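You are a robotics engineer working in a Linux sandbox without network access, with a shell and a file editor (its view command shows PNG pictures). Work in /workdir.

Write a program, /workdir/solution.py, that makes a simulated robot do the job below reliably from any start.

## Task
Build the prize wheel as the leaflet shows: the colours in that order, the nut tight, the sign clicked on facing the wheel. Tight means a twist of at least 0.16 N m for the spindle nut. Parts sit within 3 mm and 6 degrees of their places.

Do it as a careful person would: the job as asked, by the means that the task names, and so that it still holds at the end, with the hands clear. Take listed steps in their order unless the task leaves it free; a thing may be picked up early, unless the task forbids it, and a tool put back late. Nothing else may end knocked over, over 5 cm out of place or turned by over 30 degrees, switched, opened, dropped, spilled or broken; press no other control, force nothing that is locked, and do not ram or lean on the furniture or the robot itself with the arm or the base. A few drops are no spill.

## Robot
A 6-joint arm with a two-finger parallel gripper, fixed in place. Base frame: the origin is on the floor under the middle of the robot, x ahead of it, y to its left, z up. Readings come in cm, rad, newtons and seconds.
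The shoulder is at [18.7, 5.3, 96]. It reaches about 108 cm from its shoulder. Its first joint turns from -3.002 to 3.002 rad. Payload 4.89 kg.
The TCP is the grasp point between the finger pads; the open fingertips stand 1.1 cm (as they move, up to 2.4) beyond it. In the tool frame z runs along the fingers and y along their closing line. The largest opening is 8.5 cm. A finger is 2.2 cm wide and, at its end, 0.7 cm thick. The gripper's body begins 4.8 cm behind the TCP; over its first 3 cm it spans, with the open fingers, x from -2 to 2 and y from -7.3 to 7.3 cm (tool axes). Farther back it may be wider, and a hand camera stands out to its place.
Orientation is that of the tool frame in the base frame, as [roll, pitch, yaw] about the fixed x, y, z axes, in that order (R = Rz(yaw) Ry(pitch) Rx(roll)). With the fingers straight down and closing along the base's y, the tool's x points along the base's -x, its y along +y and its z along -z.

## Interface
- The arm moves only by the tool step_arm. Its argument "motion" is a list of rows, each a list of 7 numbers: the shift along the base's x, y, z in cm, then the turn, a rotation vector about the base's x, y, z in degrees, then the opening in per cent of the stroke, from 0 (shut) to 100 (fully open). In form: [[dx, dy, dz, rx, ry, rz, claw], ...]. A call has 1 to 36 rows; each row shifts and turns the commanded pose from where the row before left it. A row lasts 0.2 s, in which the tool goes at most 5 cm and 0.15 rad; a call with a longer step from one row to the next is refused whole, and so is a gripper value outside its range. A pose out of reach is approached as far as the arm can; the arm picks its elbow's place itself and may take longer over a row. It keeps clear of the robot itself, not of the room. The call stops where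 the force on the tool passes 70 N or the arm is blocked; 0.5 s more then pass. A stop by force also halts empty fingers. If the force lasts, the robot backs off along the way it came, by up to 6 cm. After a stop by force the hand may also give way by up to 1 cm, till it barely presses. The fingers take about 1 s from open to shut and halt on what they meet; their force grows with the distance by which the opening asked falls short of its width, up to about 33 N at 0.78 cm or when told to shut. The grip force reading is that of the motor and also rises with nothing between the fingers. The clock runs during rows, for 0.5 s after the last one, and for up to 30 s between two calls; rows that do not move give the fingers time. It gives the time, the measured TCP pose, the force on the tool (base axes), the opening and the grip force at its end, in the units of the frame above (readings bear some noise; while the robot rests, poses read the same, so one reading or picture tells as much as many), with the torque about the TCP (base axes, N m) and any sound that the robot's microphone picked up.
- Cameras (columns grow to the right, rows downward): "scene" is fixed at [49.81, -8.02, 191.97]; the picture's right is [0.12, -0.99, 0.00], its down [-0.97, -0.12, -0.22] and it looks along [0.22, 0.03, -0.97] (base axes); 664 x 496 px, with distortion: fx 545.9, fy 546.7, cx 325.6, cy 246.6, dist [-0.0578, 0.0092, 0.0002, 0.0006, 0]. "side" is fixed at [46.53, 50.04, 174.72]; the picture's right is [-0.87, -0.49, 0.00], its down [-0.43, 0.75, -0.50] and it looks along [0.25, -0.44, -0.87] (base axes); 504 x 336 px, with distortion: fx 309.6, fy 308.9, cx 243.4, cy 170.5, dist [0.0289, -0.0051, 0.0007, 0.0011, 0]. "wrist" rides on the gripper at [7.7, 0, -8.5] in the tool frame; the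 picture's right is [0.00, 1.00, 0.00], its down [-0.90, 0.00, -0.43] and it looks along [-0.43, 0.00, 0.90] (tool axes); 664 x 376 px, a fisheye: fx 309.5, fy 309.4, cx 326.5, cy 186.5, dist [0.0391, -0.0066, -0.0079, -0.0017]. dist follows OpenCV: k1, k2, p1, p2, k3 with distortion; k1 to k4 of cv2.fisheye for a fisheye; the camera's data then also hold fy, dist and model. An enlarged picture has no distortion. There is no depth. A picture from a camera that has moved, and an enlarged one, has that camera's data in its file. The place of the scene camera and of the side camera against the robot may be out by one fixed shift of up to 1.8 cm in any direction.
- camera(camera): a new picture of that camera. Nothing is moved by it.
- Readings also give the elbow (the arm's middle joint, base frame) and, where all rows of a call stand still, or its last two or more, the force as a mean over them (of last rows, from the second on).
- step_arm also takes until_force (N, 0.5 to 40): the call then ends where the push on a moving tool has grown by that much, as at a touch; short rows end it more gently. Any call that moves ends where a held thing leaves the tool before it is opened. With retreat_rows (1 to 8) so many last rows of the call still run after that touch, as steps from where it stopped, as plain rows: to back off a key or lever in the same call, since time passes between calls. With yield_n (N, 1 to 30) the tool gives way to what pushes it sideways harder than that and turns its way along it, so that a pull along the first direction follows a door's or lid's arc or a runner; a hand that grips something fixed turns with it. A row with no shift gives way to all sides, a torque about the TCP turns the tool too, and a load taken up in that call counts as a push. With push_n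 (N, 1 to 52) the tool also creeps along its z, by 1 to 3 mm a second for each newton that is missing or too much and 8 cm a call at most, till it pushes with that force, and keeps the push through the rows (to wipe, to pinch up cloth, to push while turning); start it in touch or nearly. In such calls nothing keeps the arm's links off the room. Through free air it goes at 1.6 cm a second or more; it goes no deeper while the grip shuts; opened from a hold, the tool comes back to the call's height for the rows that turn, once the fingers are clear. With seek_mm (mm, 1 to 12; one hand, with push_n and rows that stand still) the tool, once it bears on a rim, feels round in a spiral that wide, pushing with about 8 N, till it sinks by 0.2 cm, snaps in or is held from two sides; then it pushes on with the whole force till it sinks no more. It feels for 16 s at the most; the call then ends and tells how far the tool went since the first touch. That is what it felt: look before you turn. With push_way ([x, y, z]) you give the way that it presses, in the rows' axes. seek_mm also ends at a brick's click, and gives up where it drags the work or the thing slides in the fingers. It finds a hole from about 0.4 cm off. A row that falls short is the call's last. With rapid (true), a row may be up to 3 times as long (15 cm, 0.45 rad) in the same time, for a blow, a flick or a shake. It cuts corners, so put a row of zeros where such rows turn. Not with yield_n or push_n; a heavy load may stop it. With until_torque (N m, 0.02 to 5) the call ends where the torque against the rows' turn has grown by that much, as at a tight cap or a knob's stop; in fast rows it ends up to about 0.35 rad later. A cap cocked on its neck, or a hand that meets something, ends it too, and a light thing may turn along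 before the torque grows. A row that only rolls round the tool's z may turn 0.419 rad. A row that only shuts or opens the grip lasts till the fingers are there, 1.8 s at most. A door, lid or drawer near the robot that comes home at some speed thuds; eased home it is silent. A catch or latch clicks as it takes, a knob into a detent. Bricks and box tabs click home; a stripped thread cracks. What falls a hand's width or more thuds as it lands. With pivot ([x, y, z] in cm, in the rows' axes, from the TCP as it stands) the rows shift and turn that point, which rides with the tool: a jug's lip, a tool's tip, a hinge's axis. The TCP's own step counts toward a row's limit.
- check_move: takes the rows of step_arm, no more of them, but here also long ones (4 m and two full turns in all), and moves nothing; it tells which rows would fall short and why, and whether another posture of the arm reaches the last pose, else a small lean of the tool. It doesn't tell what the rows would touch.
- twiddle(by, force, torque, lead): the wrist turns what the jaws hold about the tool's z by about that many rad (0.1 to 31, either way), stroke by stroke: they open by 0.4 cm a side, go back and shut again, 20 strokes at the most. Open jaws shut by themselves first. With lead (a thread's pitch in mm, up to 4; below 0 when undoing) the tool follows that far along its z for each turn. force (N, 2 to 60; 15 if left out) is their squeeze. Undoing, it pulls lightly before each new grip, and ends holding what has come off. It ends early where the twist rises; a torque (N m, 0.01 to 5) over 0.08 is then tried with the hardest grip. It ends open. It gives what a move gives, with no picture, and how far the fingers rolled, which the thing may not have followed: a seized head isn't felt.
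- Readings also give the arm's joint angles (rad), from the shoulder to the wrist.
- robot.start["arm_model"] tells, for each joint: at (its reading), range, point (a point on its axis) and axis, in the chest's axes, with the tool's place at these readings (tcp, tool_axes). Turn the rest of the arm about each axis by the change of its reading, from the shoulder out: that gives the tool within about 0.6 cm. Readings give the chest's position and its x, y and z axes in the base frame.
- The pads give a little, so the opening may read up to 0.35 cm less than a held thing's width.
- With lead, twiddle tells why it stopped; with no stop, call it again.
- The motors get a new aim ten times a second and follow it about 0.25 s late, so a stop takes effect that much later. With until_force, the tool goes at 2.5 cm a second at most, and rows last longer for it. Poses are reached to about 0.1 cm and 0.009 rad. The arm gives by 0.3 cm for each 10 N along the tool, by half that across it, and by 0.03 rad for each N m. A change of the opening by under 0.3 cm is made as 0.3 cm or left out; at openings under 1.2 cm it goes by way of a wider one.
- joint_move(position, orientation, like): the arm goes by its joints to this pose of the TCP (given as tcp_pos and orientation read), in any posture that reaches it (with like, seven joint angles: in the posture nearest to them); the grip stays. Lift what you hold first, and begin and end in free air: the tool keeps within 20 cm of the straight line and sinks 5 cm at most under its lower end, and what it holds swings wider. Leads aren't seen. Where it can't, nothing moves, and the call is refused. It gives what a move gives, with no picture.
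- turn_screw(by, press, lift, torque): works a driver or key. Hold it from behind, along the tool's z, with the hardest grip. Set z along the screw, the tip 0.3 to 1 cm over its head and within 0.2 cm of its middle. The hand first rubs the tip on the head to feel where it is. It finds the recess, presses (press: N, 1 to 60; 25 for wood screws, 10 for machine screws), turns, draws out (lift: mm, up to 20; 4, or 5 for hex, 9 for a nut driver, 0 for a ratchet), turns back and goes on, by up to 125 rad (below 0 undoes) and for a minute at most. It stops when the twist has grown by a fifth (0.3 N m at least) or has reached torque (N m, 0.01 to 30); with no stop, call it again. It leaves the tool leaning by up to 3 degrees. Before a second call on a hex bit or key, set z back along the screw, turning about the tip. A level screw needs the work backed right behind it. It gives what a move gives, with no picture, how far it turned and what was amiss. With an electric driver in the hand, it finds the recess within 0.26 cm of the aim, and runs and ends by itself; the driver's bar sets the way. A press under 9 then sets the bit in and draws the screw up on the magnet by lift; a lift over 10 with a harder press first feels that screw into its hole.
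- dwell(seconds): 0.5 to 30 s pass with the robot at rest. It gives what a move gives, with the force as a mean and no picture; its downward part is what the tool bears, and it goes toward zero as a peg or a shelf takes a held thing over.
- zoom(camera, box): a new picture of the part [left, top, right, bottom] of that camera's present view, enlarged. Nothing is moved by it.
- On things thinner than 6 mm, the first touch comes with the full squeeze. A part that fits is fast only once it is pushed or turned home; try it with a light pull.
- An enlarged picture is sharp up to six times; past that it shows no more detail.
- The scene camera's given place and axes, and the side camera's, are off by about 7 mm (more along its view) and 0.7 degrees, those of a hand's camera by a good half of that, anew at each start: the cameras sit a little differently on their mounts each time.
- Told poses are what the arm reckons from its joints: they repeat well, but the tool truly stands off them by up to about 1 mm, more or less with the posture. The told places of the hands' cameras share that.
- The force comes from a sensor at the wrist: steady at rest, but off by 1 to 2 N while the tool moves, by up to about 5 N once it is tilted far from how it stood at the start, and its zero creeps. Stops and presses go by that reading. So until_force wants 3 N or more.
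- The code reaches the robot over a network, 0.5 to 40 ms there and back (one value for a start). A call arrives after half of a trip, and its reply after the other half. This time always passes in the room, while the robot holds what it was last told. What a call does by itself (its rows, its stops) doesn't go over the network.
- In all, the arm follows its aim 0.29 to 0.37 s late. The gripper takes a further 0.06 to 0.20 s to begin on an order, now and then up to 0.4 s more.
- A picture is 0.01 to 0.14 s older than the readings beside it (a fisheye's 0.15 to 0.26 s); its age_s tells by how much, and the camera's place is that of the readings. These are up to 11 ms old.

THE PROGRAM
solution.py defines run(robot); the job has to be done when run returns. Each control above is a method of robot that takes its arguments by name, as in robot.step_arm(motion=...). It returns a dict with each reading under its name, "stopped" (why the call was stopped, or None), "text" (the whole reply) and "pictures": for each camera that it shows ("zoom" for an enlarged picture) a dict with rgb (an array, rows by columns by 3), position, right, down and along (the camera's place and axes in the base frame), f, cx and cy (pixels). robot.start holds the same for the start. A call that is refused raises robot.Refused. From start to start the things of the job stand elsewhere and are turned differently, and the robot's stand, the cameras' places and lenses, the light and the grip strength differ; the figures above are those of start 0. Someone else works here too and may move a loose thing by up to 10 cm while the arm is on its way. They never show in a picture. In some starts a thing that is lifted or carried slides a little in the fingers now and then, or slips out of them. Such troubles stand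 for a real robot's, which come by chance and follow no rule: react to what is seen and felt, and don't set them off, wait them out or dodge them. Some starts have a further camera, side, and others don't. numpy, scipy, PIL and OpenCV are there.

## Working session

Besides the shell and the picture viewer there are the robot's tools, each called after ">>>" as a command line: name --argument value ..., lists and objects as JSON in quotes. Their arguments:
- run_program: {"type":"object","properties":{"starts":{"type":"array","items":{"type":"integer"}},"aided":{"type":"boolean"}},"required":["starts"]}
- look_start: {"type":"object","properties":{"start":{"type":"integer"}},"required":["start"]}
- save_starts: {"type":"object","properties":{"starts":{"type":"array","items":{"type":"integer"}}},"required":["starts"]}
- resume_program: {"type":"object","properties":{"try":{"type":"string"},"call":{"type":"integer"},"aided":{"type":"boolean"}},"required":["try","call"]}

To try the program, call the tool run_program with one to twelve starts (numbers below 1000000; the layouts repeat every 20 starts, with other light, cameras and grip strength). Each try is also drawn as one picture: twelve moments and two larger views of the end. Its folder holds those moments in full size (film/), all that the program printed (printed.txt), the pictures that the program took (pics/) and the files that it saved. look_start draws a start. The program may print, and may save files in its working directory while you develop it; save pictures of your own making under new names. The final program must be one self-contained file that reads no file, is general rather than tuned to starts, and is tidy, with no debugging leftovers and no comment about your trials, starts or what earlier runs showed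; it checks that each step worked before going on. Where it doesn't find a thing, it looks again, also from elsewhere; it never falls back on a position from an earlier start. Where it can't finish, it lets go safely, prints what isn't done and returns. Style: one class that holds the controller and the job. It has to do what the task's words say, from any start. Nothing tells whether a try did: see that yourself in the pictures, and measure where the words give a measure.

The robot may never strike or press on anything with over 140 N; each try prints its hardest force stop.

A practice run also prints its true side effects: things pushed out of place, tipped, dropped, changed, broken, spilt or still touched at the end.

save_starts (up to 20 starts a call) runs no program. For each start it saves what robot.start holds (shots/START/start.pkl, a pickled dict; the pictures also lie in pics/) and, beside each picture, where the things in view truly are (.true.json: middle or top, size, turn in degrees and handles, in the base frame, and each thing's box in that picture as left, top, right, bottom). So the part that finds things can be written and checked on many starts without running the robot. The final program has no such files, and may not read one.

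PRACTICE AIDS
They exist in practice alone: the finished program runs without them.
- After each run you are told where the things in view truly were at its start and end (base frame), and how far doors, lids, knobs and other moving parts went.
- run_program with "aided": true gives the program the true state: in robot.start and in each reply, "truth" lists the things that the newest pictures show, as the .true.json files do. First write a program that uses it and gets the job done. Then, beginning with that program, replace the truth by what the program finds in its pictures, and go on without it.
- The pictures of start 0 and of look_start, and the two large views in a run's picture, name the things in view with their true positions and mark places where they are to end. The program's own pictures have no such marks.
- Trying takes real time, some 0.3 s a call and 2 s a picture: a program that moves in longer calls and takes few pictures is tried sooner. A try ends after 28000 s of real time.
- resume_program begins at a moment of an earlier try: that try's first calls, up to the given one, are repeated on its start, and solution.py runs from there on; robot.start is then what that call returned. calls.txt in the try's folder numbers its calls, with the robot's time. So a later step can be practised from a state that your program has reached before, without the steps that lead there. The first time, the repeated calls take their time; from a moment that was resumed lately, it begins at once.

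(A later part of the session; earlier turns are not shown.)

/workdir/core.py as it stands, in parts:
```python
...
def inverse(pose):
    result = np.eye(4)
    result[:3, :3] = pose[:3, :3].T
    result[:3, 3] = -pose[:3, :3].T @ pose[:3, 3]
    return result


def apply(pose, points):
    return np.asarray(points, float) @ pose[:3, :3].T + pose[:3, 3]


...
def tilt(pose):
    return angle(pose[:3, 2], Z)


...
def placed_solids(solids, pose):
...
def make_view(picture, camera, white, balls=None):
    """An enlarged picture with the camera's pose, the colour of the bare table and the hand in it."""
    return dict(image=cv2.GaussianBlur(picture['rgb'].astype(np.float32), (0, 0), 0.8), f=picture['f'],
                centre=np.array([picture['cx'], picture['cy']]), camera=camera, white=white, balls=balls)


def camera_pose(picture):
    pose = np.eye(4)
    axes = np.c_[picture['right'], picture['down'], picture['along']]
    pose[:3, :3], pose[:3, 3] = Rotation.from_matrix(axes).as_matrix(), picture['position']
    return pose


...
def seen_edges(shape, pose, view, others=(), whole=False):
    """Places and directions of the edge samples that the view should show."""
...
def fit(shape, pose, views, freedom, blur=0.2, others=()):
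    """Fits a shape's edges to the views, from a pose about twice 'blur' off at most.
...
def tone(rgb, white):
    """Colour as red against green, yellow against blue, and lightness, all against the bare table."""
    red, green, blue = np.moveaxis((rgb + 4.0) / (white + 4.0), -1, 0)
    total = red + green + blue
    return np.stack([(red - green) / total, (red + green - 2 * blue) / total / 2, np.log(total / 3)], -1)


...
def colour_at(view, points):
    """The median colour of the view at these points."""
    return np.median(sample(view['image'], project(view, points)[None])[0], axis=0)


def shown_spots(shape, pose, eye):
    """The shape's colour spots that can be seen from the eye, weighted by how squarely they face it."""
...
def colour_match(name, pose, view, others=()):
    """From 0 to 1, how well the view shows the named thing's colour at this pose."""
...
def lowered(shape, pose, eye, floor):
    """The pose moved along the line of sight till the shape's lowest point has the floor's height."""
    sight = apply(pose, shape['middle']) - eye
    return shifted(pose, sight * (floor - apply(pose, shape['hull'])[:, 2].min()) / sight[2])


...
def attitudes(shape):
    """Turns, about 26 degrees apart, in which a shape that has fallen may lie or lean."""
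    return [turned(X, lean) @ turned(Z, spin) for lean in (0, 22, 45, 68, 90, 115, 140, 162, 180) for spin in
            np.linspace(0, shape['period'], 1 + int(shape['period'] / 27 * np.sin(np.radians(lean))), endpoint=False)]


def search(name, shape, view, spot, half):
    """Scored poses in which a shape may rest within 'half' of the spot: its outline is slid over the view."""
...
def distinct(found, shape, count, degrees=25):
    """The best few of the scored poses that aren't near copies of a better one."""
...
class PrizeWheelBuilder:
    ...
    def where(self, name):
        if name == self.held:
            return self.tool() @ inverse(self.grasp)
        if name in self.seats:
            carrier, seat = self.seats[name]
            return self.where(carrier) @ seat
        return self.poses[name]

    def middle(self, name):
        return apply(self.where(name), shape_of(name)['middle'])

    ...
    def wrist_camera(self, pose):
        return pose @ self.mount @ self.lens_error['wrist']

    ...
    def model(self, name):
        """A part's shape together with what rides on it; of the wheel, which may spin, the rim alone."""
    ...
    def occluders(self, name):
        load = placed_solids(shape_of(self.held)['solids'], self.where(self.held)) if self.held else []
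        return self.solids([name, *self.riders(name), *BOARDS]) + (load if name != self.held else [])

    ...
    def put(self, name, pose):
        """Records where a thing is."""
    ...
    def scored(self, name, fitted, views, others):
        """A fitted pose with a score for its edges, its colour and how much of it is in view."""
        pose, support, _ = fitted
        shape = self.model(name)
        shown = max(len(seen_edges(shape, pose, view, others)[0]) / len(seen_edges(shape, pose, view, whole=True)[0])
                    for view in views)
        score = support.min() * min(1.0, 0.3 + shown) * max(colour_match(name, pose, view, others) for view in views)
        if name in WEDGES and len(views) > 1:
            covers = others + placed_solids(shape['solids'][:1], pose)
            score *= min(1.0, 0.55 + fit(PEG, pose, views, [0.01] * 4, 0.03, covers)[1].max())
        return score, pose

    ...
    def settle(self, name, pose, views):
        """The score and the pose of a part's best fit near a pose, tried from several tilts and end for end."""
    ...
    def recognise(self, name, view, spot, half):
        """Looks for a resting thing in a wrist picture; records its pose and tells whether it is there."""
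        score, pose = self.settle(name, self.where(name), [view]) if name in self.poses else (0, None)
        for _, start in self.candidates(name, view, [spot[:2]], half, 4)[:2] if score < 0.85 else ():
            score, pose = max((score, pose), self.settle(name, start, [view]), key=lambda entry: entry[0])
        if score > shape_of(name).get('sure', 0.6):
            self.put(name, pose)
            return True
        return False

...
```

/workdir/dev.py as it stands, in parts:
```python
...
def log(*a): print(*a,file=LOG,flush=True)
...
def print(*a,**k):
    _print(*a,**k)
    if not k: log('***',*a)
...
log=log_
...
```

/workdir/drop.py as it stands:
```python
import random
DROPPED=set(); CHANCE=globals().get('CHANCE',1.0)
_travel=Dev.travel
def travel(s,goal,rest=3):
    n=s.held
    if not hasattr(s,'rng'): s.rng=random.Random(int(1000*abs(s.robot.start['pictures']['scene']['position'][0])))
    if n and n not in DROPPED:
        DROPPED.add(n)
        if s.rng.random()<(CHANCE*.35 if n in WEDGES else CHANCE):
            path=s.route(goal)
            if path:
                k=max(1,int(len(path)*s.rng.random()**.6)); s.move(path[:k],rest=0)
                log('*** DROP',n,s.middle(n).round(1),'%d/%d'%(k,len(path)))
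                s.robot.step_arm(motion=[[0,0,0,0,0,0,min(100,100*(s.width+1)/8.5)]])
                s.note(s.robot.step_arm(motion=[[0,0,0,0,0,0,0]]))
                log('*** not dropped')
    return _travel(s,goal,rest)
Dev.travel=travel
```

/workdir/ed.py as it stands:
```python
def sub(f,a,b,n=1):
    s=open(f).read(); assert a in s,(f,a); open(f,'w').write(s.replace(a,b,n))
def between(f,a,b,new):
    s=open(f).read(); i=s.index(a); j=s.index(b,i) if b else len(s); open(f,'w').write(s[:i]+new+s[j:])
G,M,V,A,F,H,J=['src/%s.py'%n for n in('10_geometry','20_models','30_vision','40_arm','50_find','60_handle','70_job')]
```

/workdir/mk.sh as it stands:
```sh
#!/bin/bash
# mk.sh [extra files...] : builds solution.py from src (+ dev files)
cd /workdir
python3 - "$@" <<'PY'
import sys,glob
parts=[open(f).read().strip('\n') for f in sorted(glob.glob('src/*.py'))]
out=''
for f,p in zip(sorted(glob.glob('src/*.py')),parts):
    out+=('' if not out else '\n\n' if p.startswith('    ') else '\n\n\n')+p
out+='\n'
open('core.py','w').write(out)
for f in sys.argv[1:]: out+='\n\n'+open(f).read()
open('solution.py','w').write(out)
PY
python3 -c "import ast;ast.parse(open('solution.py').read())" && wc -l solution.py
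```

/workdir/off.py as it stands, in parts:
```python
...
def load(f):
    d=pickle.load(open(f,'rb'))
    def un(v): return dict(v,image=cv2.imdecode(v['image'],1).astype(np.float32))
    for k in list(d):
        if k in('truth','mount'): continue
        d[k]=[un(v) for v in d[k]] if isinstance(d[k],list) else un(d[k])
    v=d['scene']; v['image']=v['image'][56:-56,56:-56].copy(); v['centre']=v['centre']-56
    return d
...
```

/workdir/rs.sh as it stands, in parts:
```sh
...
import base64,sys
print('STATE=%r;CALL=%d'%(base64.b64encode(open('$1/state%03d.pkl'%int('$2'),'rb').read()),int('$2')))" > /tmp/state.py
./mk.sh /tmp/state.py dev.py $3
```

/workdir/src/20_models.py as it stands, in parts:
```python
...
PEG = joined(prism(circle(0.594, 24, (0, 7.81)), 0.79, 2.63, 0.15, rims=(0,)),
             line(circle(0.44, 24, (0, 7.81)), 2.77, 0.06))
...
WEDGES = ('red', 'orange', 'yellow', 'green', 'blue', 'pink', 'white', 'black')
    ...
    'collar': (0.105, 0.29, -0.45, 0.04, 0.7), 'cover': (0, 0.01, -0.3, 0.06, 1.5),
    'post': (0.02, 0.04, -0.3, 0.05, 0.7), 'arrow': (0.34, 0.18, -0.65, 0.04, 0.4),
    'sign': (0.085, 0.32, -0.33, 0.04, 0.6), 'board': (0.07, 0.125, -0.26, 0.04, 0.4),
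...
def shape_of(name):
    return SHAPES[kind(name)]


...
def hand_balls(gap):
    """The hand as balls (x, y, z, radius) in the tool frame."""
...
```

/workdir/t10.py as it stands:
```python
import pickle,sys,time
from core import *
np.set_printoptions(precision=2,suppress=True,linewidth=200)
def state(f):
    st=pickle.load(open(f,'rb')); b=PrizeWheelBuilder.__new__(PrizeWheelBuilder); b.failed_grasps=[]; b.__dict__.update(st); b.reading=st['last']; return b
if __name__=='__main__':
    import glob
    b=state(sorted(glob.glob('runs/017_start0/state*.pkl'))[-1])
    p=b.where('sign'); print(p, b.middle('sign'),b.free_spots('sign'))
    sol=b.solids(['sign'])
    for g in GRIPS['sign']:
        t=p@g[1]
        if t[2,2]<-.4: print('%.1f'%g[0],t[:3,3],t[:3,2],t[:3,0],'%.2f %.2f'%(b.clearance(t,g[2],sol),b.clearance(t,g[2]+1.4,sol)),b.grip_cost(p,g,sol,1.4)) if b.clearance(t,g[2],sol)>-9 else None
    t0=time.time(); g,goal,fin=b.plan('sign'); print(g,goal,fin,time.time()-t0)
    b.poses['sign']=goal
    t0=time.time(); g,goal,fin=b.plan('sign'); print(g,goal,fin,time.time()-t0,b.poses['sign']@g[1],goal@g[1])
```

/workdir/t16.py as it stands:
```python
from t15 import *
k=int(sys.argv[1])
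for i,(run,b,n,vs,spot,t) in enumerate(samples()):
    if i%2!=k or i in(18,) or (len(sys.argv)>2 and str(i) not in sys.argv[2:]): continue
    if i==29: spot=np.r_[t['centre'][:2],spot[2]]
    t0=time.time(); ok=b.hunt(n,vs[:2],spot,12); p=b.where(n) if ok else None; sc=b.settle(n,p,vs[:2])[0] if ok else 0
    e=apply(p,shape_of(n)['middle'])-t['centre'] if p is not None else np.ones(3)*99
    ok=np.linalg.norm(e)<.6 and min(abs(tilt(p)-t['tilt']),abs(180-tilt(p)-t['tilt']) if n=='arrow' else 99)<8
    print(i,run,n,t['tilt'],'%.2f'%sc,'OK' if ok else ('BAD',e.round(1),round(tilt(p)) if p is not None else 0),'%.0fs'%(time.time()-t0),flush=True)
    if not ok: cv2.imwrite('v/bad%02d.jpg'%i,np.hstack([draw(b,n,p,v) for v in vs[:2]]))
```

View /workdir/a.jpg

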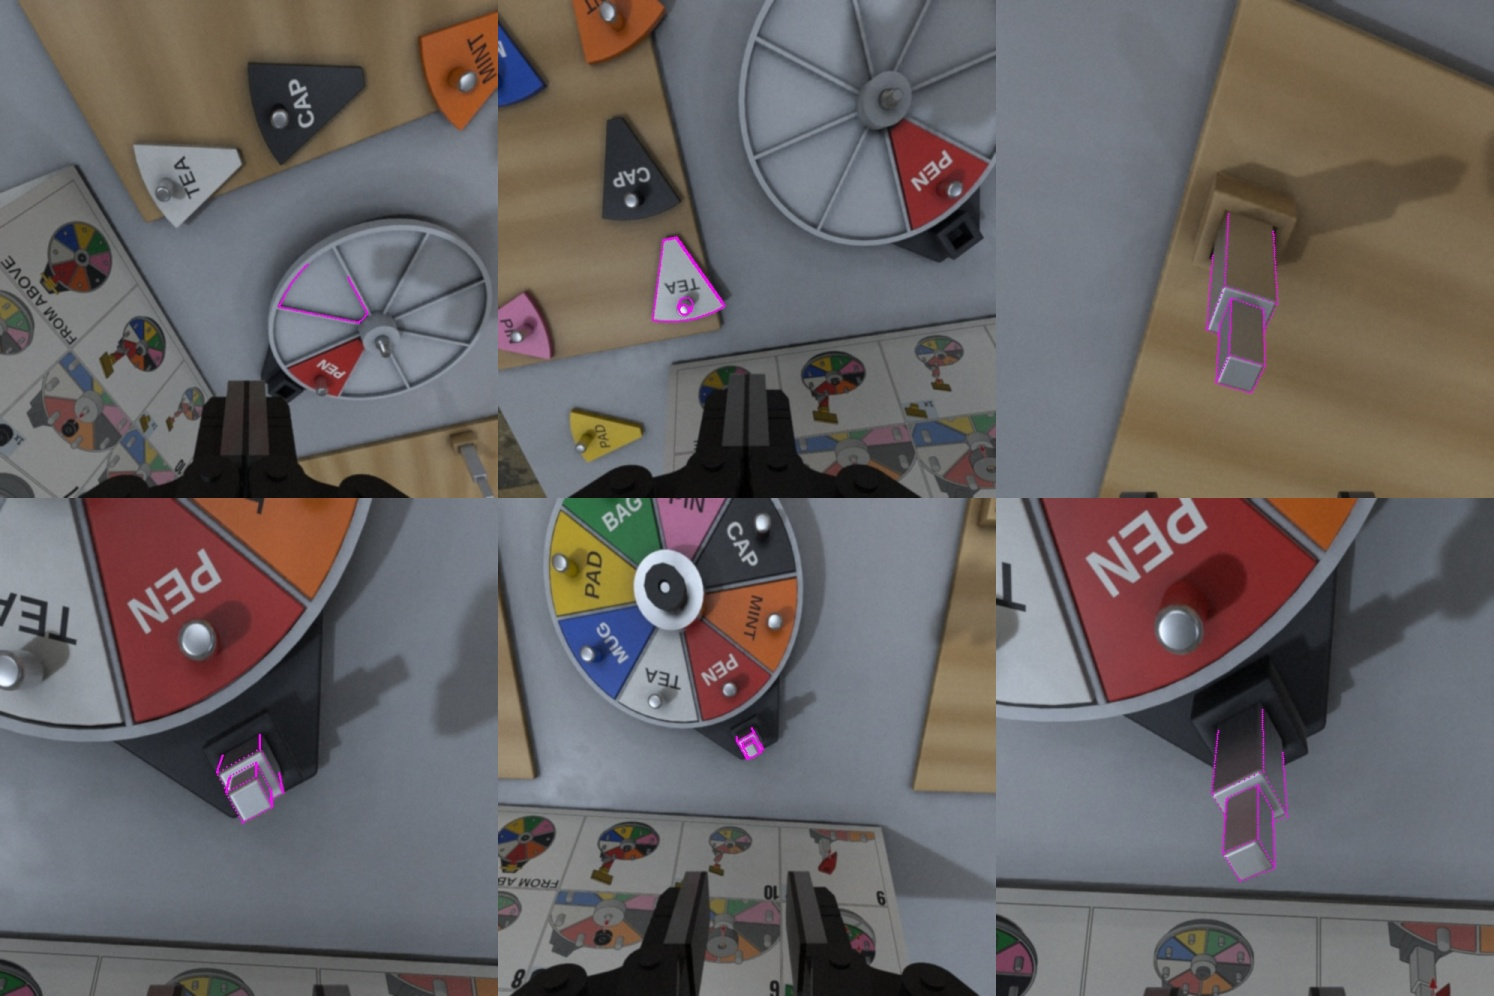

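```bash
cd /workdir && grep -E "located (green|red|white|black|post|foot) 0\.[56]" runs/032_start*/log.txt | sed 's/  */ /g' | cut -c1-140; ls runs/032_start36/pics | head -5; ls runs/032_start36/pics | wc -l; cat runs/032_start36/pics/$(ls runs/032_start36/pics | grep json | grep -v true | sed -n 60p); head -5 runs/032_start36/calls.txt; sed -n 374,378p runs/032_start36/calls.txt | cut -c1-150
```

```text
runs/032_start20/log.txt: #29 located foot 0.64 [79.8 -1.4 78.9] err [-0.11 -0.01 -0.04] tilt 0.1/0 
runs/032_start30/log.txt: #29 located foot 0.66 [66.2 -3.8 78.9] err [ 0.02 -0.01 -0.03] tilt 0.0/0 
runs/032_start32/log.txt: #29 located foot 0.62 [59.4 -7. 78.9] err [ 0.02 0.07 -0.04] tilt 0.1/0 
runs/032_start32/log.txt: #234 located green 0.63 [51.1 -8.3 79.7] err [ 0.07 0.07 -0.11] tilt 0.8/0 aside 0.05 above -0.07 turn 0.9
runs/032_start34/log.txt: #28 located foot 0.54 [74.9 8.3 78.9] err [-0.01 -0.15 -0.05] tilt 0.1/0 
runs/032_start34/log.txt: #118 located red 0.67 [72.9 10.4 79.7] err [ 0.1 -0.05 -0.13] tilt 0.8/0 aside 0.13 above 0.03 turn 0.8
runs/032_start34/log.txt: #274 located green 0.65 [81.3 2.6 79.6] err [ 0.1 -0.02 -0.18] tilt 0.3/0 aside 0.17 above -0.05 turn 0.9
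runs/032_start35/log.txt: #29 located foot 0.64 [69.6 -0.2 78.9] err [-0.01 -0.08 -0.04] tilt 0.1/0 
runs/032_start35/log.txt: #327 located post 0.67 [54. 20.8 80.1] err [ 0.13 0.01 -0.14] tilt 0.2/0 
runs/032_start36/log.txt: #29 located foot 0.61 [77.1 -2.4 78.9] err [ 0.07 0.04 -0.01] tilt 0.0/0 
runs/032_start36/log.txt: #361 located post 0.66 [67.1 21.4 80.1] err [ 0.14 0. -0.08] tilt 0.3/0 
runs/032_start36/log.txt: #384 located post 0.64 [85.4 2.4 80.5] err [ 0.18 -0.03 0.01] tilt 1.1/0 aside 0.12 above -0.01 turn 3.1
runs/032_start37/log.txt: #29 located foot 0.64 [ 62.2 -10.5 78.9] err [ 0.11 0.01 -0.03] tilt 0.1/0 
runs/032_start37/log.txt: #187 located green 0.58 [ 54.6 -14.5 79.9] err [-0.04 0.08 0.13] tilt 2.4/0 aside 0.13 above 0.15 turn 4.1
runs/032_start38/log.txt: #29 located foot 0.62 [64.3 -6.1 78.9] err [-0.07 -0.05 -0.02] tilt 0.2/0 
runs/032_start38/log.txt: #187 located green 0.67 [55.8 -6.4 79.7] err [-0.03 -0.14 -0.11] tilt 0.5/0 aside 0.14 above -0.17 turn 1.5
runs/032_start39/log.txt: #29 located foot 0.62 [75.6 -8.1 78.9] err [-0.07 0.01 -0.03] tilt 0.1/0 
runs/032_start39/log.txt: #366 located post 0.69 [ 70.7 -16.2 80.4] err [-0.07 -0.03 -0.15] tilt 0.9/0 aside 0.05 above -0.09 turn 1.4
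000_scene.json
000_scene.png
000_side.json
000_side.png
000_wrist.json
336
{"position": [69.74, -0.65, 96.66], "right": [0.0073, 1.0, 0.0026], "down": [0.7288, -0.0071, 0.6847], "along": [0.6847, -0.0031, -0.7289], "f": 778.5, "cx": 346.6, "cy": 561.3, "age_s": 0.227}1 3.4 s step_arm
2 3.5 s zoom
3 3.5 s zoom
4 3.5 s zoom
5 3.5 s zoom
374 899.4 s step_arm
375 901.6 s step_arm
376 901.6 s zoom
377 904.8 s step_arm
378 904.8 s zoom
```

```bash
cd /workdir && ls runs/032_start37/pics | sed -n '7,12p;200,204p'; cat > rv.py <<'E'
from t10 import *
import json,glob,os
from PIL import Image
def view_of(b,run,call,gap=2.2):
    zs=[int(l.split()[0]) for l in open(run+'/calls.txt') if l.split()[-1]=='zoom']
    fs=sorted(glob.glob(run+'/pics/*zoom.png')); f=fs[zs.index(call)]
    p=json.load(open(f[:-3]+'json')); p['rgb']=np.array(Image.open(f).convert('RGB'))
    tool=camera_pose(p)@inverse(b.mount); balls=hand_balls(gap); balls[:,:3]=apply(tool,balls[:,:3])
    return dict(make_view(p,b.wrist_camera(tool),b.white['wrist'],balls),tool=tool)
def parts(b,name,views):
    sc,pose=b.settle(name,b.where(name),views); shape=b.model(name); others=b.occluders(name)
    sup=fit(shape,pose,views,[1e-3]*4,0.02,others)[1]
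    shown=max(len(seen_edges(shape,pose,v,others)[0])/len(seen_edges(shape,pose,v,whole=True)[0]) for v in views)
    peg=fit(PEG,pose,views,[0.01]*4,0.03,others+placed_solids(shape['solids'][:1],pose))[1] if name in WEDGES else None
    tones=[tone(colour_at(v,shown_spots(shape_of(name),pose,v['camera'][:3,3])[0][shown_spots(shape_of(name),pose,v['camera'][:3,3])[1]>.1]),v['white']) for v in views]
    print(name,'%.2f'%sc,'sup',sup,'shown %.2f'%shown,'col',np.array([colour_match(name,pose,v,others) for v in views]),'peg',peg,tones[0])
if __name__=='__main__':
  import re
  for run in sorted(glob.glob('runs/032_start*')):
    for l in open(run+'/log.txt'):
        m=re.search(r'#(\d+) located (\w+) (0\.[56]\d)',l)
        if m and m[2]!='foot':
            n=int(m[1]); f=run+'/state%03d.pkl'%(n-4)
            if not os.path.exists(f): continue
            b=state(f); parts(b,m[2],[view_of(b,run,n-2),view_of(b,run,n)])
E
python3 rv.py
```

```text
002_zoom.json
002_zoom.png
003_zoom.json
003_zoom.png
004_zoom.json
004_zoom.png
284_zoom.png
287_zoom.json
287_zoom.png
289_zoom.json
289_zoom.png
green 0.63 sup [0.64 0.88] shown 0.98 col [1. 1.] peg [0.66 0.87] [-0.29  0.08 -0.79]
red 0.67 sup [0.67 0.84] shown 0.98 col [1. 1.] peg [0.75 0.79] [ 0.37  0.19 -0.51]
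green 0.65 sup [0.65 0.85] shown 0.99 col [1. 1.] peg [0.7  0.74] [-0.26  0.07 -0.66]
post 0.68 sup [0.68 0.75] shown 1.00 col [1. 1.] peg None [-0.    0.   -0.23]
post 0.66 sup [0.63 0.85] shown 1.00 col [1. 1.] peg None [0.   0.   0.05]
green 0.64 sup [0.57 0.85] shown 0.82 col [1. 1.] peg [0.42 0.84] [-0.3   0.08 -0.79]
green 0.67 sup [0.67 0.9 ] shown 0.97 col [1. 1.] peg [0.58 0.84] [-0.27  0.07 -0.7 ]
post 0.68 sup [0.71 0.83] shown 1.00 col [1. 1.] peg None [-0.    0.   -0.09]
```

```bash
cd /workdir && cat > t22.py <<'E'
from rv import *
run='runs/032_start36'; b=state(run+'/state139.pkl'); name='white'
views=[view_of(b,run,141,0),view_of(b,run,143,0)]
spot=np.r_[b.middle(name)[:2],b.table+2]; half=12; true=np.array([84.9,-21.7,77.3])
shape, others, free = shape_of(name), b.occluders(name), (1, 1, 20, 20)
rests, eye = attitudes(shape), views[0]['camera'][:3, 3]
print(len(rests),spot)
starts = [pose for rest in rests for _, pose in distinct(search(name, dict(shape, rests=[rest]), views[0], spot, half), shape, 200 // len(rests))]
found = [b.scored(name, fit(shape, pose, views[:1], free, 0.4), views[:1], []) for pose in starts]
for s,p in distinct(found,shape,16): print('%.2f'%s,apply(p,shape['middle']),'%.0f'%tilt(p))
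starts = [lowered(shape, pose, eye, b.table + height) for _, pose in distinct(found, shape, 16) for height in np.arange(0, 7.5, 0.9)]
found = [b.scored(name, fit(shape, pose, views, free, 0.3, others), views, others) for pose in starts]
print()
for s,p in distinct(found,shape,6): print('%.2f'%s,apply(p,shape['middle']),'%.0f'%tilt(p),fit(shape,p,views,[1e-3]*4,.02,others)[1],[colour_match(name,p,v,others) for v in views])
v2=[view_of(b,run,145,0),view_of(b,run,147,0)]
b.put(name,distinct(found,shape,1)[0][1]); parts(b,name,v2)
E
python3 t22.py
```

```text
71 [ 82.79 -14.86  77.05]
0.91 [ 73.59 -10.31  78.97] 178
0.90 [79.94 -5.16 79.99] 100
0.83 [77.44 -9.3  78.79] 176
0.82 [77.67 -8.51 77.64] 174
0.82 [80.19 -4.42 79.06] 102
0.81 [77.38 -9.72 80.99] 106
0.76 [79.77 -5.28 78.25] 173
0.74 [ 84.53 -22.15  76.54] 170
0.71 [ 73.59 -10.46  80.83] 114
0.71 [77.91 -9.   78.76] 145
0.70 [80.32 -3.86 76.6 ] 166
0.70 [ 79.   -12.14  83.12] 110
0.70 [81.75 -3.03 80.88] 49
0.69 [80.98 -9.6  82.19] 159
0.69 [79.48 -8.45 81.71] 86
0.68 [ 78.31 -10.74  79.84] 148

0.46 [77.68 -8.68 77.86] 174 [0.83 0.83] [1.0, 1.0]
0.42 [ 73.36 -10.02  78.31] 178 [0.76 0.83] [1.0, 1.0]
0.39 [80.01 -5.35 78.5 ] 173 [0.71 0.74] [np.float64(0.9706792607139797), 1.0]
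0.38 [80.6  -6.95 84.7 ] 51 [0.53 0.37] [1.0, 1.0]
0.38 [ 84.91 -21.7   75.36] 179 [0.69 0.68] [1.0, 1.0]
0.31 [79.27 -8.6  82.05] 93 [0.53 0.37] [1.0, 1.0]
white 0.46 sup [0.93 0.83] shown 0.96 col [1. 1.] peg [0. 0.] [-0.   -0.   -0.12]
```

```bash
cd /workdir && python3 - <<'E'
from ed import *
sub(F,"""        score = support.min() * min(1.0, 0.3 + shown) * max(colour_match(name, pose, view, others) for view in views)
        if name in WEDGES and len(views) > 1:
""","""        colour = max(colour_match(name, pose, view, others) for view in views)
        score = (support.min() + support.mean()) / 2 * min(1.0, 0.3 + shown) * colour
        if name in WEDGES and 'tool' in views[0]:
""")
sub(F,"if score > shape_of(name).get('sure', 0.6):","if score > shape_of(name).get('sure', 0.5):")
sub(M,"'post': (0.02, 0.04, -0.3, 0.05, 0.7)","'post': (0.02, 0.04, -0.3, 0.05, 1.0)")
E
./mk.sh; python3 t22.py | tail -12; cat r16.sh; cat t15.py
```

```text
1573 solution.py
0.50 [ 86.84 -22.3   75.72] 52
0.50 [ 73.59 -10.31  78.97] 178
0.49 [79.94 -5.16 79.99] 100
0.47 [ 78.37 -14.01  83.09] 65

0.66 [ 84.89 -21.71  77.22] 1 [0.67 0.66] [1.0, 1.0]
0.46 [84.66 -6.13 80.63] 83 [0.4  0.42] [1.0, 1.0]
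0.44 [ 94.05 -17.21  78.22] 60 [0.45 0.55] [1.0, 1.0]
0.44 [ 93.57 -13.83  81.11] 75 [0.56 0.39] [1.0, np.float64(0.818698258313272)]
0.43 [80.39 -6.92 85.08] 50 [0.68 0.42] [1.0, 1.0]
0.43 [ 73.36 -10.02  78.31] 178 [0.76 0.83] [1.0, 1.0]
white 0.09 sup [0.   0.89] shown 0.31 col [1. 1.] peg [0.   0.15] [ 0.05  0.08 -1.  ]
rm -f v/bad*; export OMP_NUM_THREADS=1 OPENBLAS_NUM_THREADS=1; python3 t16.py 0 $@ > /tmp/o0 & python3 t16.py 1 $@ > /tmp/o1; wait; sort -n /tmp/o0 /tmp/o1 | sed 's/start//' | paste - - -
from t10 import *
import glob
def samples():
    for f in sorted(glob.glob('runs/027_start*/drops.pkl')):
        for o in pickle.load(open(f,'rb')):
            if o['truth']['centre'][2]>88: continue
            b=state(f.replace('drops','state%03d'%o['state']))
            yield f[9:-10],b,o['name'],[dict(v,image=cv2.imdecode(v['image'],1).astype(np.float32)) for v in o['views']],o['spot'],o['truth']
def draw(b,n,pose,v):
    im=v['image'].astype(np.uint8).copy()
    if pose is not None:
        for x,y in project(v,seen_edges(shape_of(n),pose,v,b.occluders(n))[0]): cv2.circle(im,(int(round(x)),int(round(y))),1,(255,0,255),-1)
    return im[...,::-1]
if __name__=='__main__':
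    ims=[]
    for run,b,n,vs,spot,t in samples():
        if 15<t['tilt']<100 or t['tilt']>110:
            print(run,n,t['centre'],t['tilt'],spot)
            for v in vs[:2]:
                x,y=project(v,np.array(t['centre'])).astype(int); im=cv2.copyMakeBorder(draw(b,n,None,v),200,200,200,200,0)
                ims.append(cv2.resize(im[y+60:y+340,x+60:x+340],(220,220),interpolation=cv2.INTER_AREA))
    ims+=[0*ims[0]]*(-len(ims)%6)
    cv2.imwrite('v/a.png',np.vstack([np.hstack(ims[k:k+6]) for k in range(0,len(ims),6)]))
```

```bash
cd /workdir && cat t16.py; time bash r16.sh
```

```text
from t15 import *
k=int(sys.argv[1])
for i,(run,b,n,vs,spot,t) in enumerate(samples()):
    if i%2!=k or i in(18,) or (len(sys.argv)>2 and str(i) not in sys.argv[2:]): continue
    if i==29: spot=np.r_[t['centre'][:2],spot[2]]
    t0=time.time(); ok=b.hunt(n,vs[:2],spot,12); p=b.where(n) if ok else None; sc=b.settle(n,p,vs[:2])[0] if ok else 0
    e=apply(p,shape_of(n)['middle'])-t['centre'] if p is not None else np.ones(3)*99
    ok=np.linalg.norm(e)<.6 and min(abs(tilt(p)-t['tilt']),abs(180-tilt(p)-t['tilt']) if n=='arrow' else 99)<8
    print(i,run,n,t['tilt'],'%.2f'%sc,'OK' if ok else ('BAD',e.round(1),round(tilt(p)) if p is not None else 0),'%.0fs'%(time.time()-t0),flush=True)
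    if not ok: cv2.imwrite('v/bad%02d.jpg'%i,np.hstack([draw(b,n,p,v) for v in vs[:2]]))
0 16 pink 20 0.80 OK 19s	1 16 black 42 0.71 OK 19s	2 16 orange 0 0.80 OK 19s
3 16 cover 180 0.76 OK 6s	4 16 green 12 0.77 OK 20s	5 16 post 90 0.84 OK 11s
6 16 nut 0 0.88 OK 7s	7 16 arrow 180 0.77 OK 15s	8 17 orange 17 0.74 OK 19s
9 17 sign 95 0.87 OK 14s	10 17 pink 9 0.79 OK 19s	11 17 nut 0 0.85 OK 7s
12 17 yellow 10 0.83 OK 18s	13 17 green 4 0.84 OK 19s	14 17 black 0 0.77 OK 18s
15 17 arrow 0 0.86 OK 14s	16 18 green 0 0.80 OK 19s	17 18 black 44 0.80 OK 18s
19 18 cover 180 0.78 OK 6s	20 18 orange 8 0.86 OK 18s	21 18 pink 0 0.85 OK 18s
22 18 arrow 0 0.84 OK 14s	23 18 sign 103 0.77 OK 13s	24 19 black 60 0.02 ('BAD', array([ 9., -3., -1.]), 64) 19s
25 19 green 0 0.75 OK 19s	26 19 blue 0 0.84 OK 18s	27 19 cover 0 0.86 OK 6s
28 19 sign 103 0.83 OK 14s	29 19 yellow 140 0.89 OK 19s	30 19 pink 0 0.82 OK 19s
31 19 arrow 0 0.84 OK 14s	32 19 nut 0 0.84 OK 8s	33 19 orange 90 0.52 ('BAD', array([ 8.8, -1.7,  3.7]), 68) 19s
real	4m30.201s
user	8m26.520s
sys	0m0.429s
```

```bash
cd /workdir && ./mk.sh dev.py drop.py
```

```text
1715 solution.py
```

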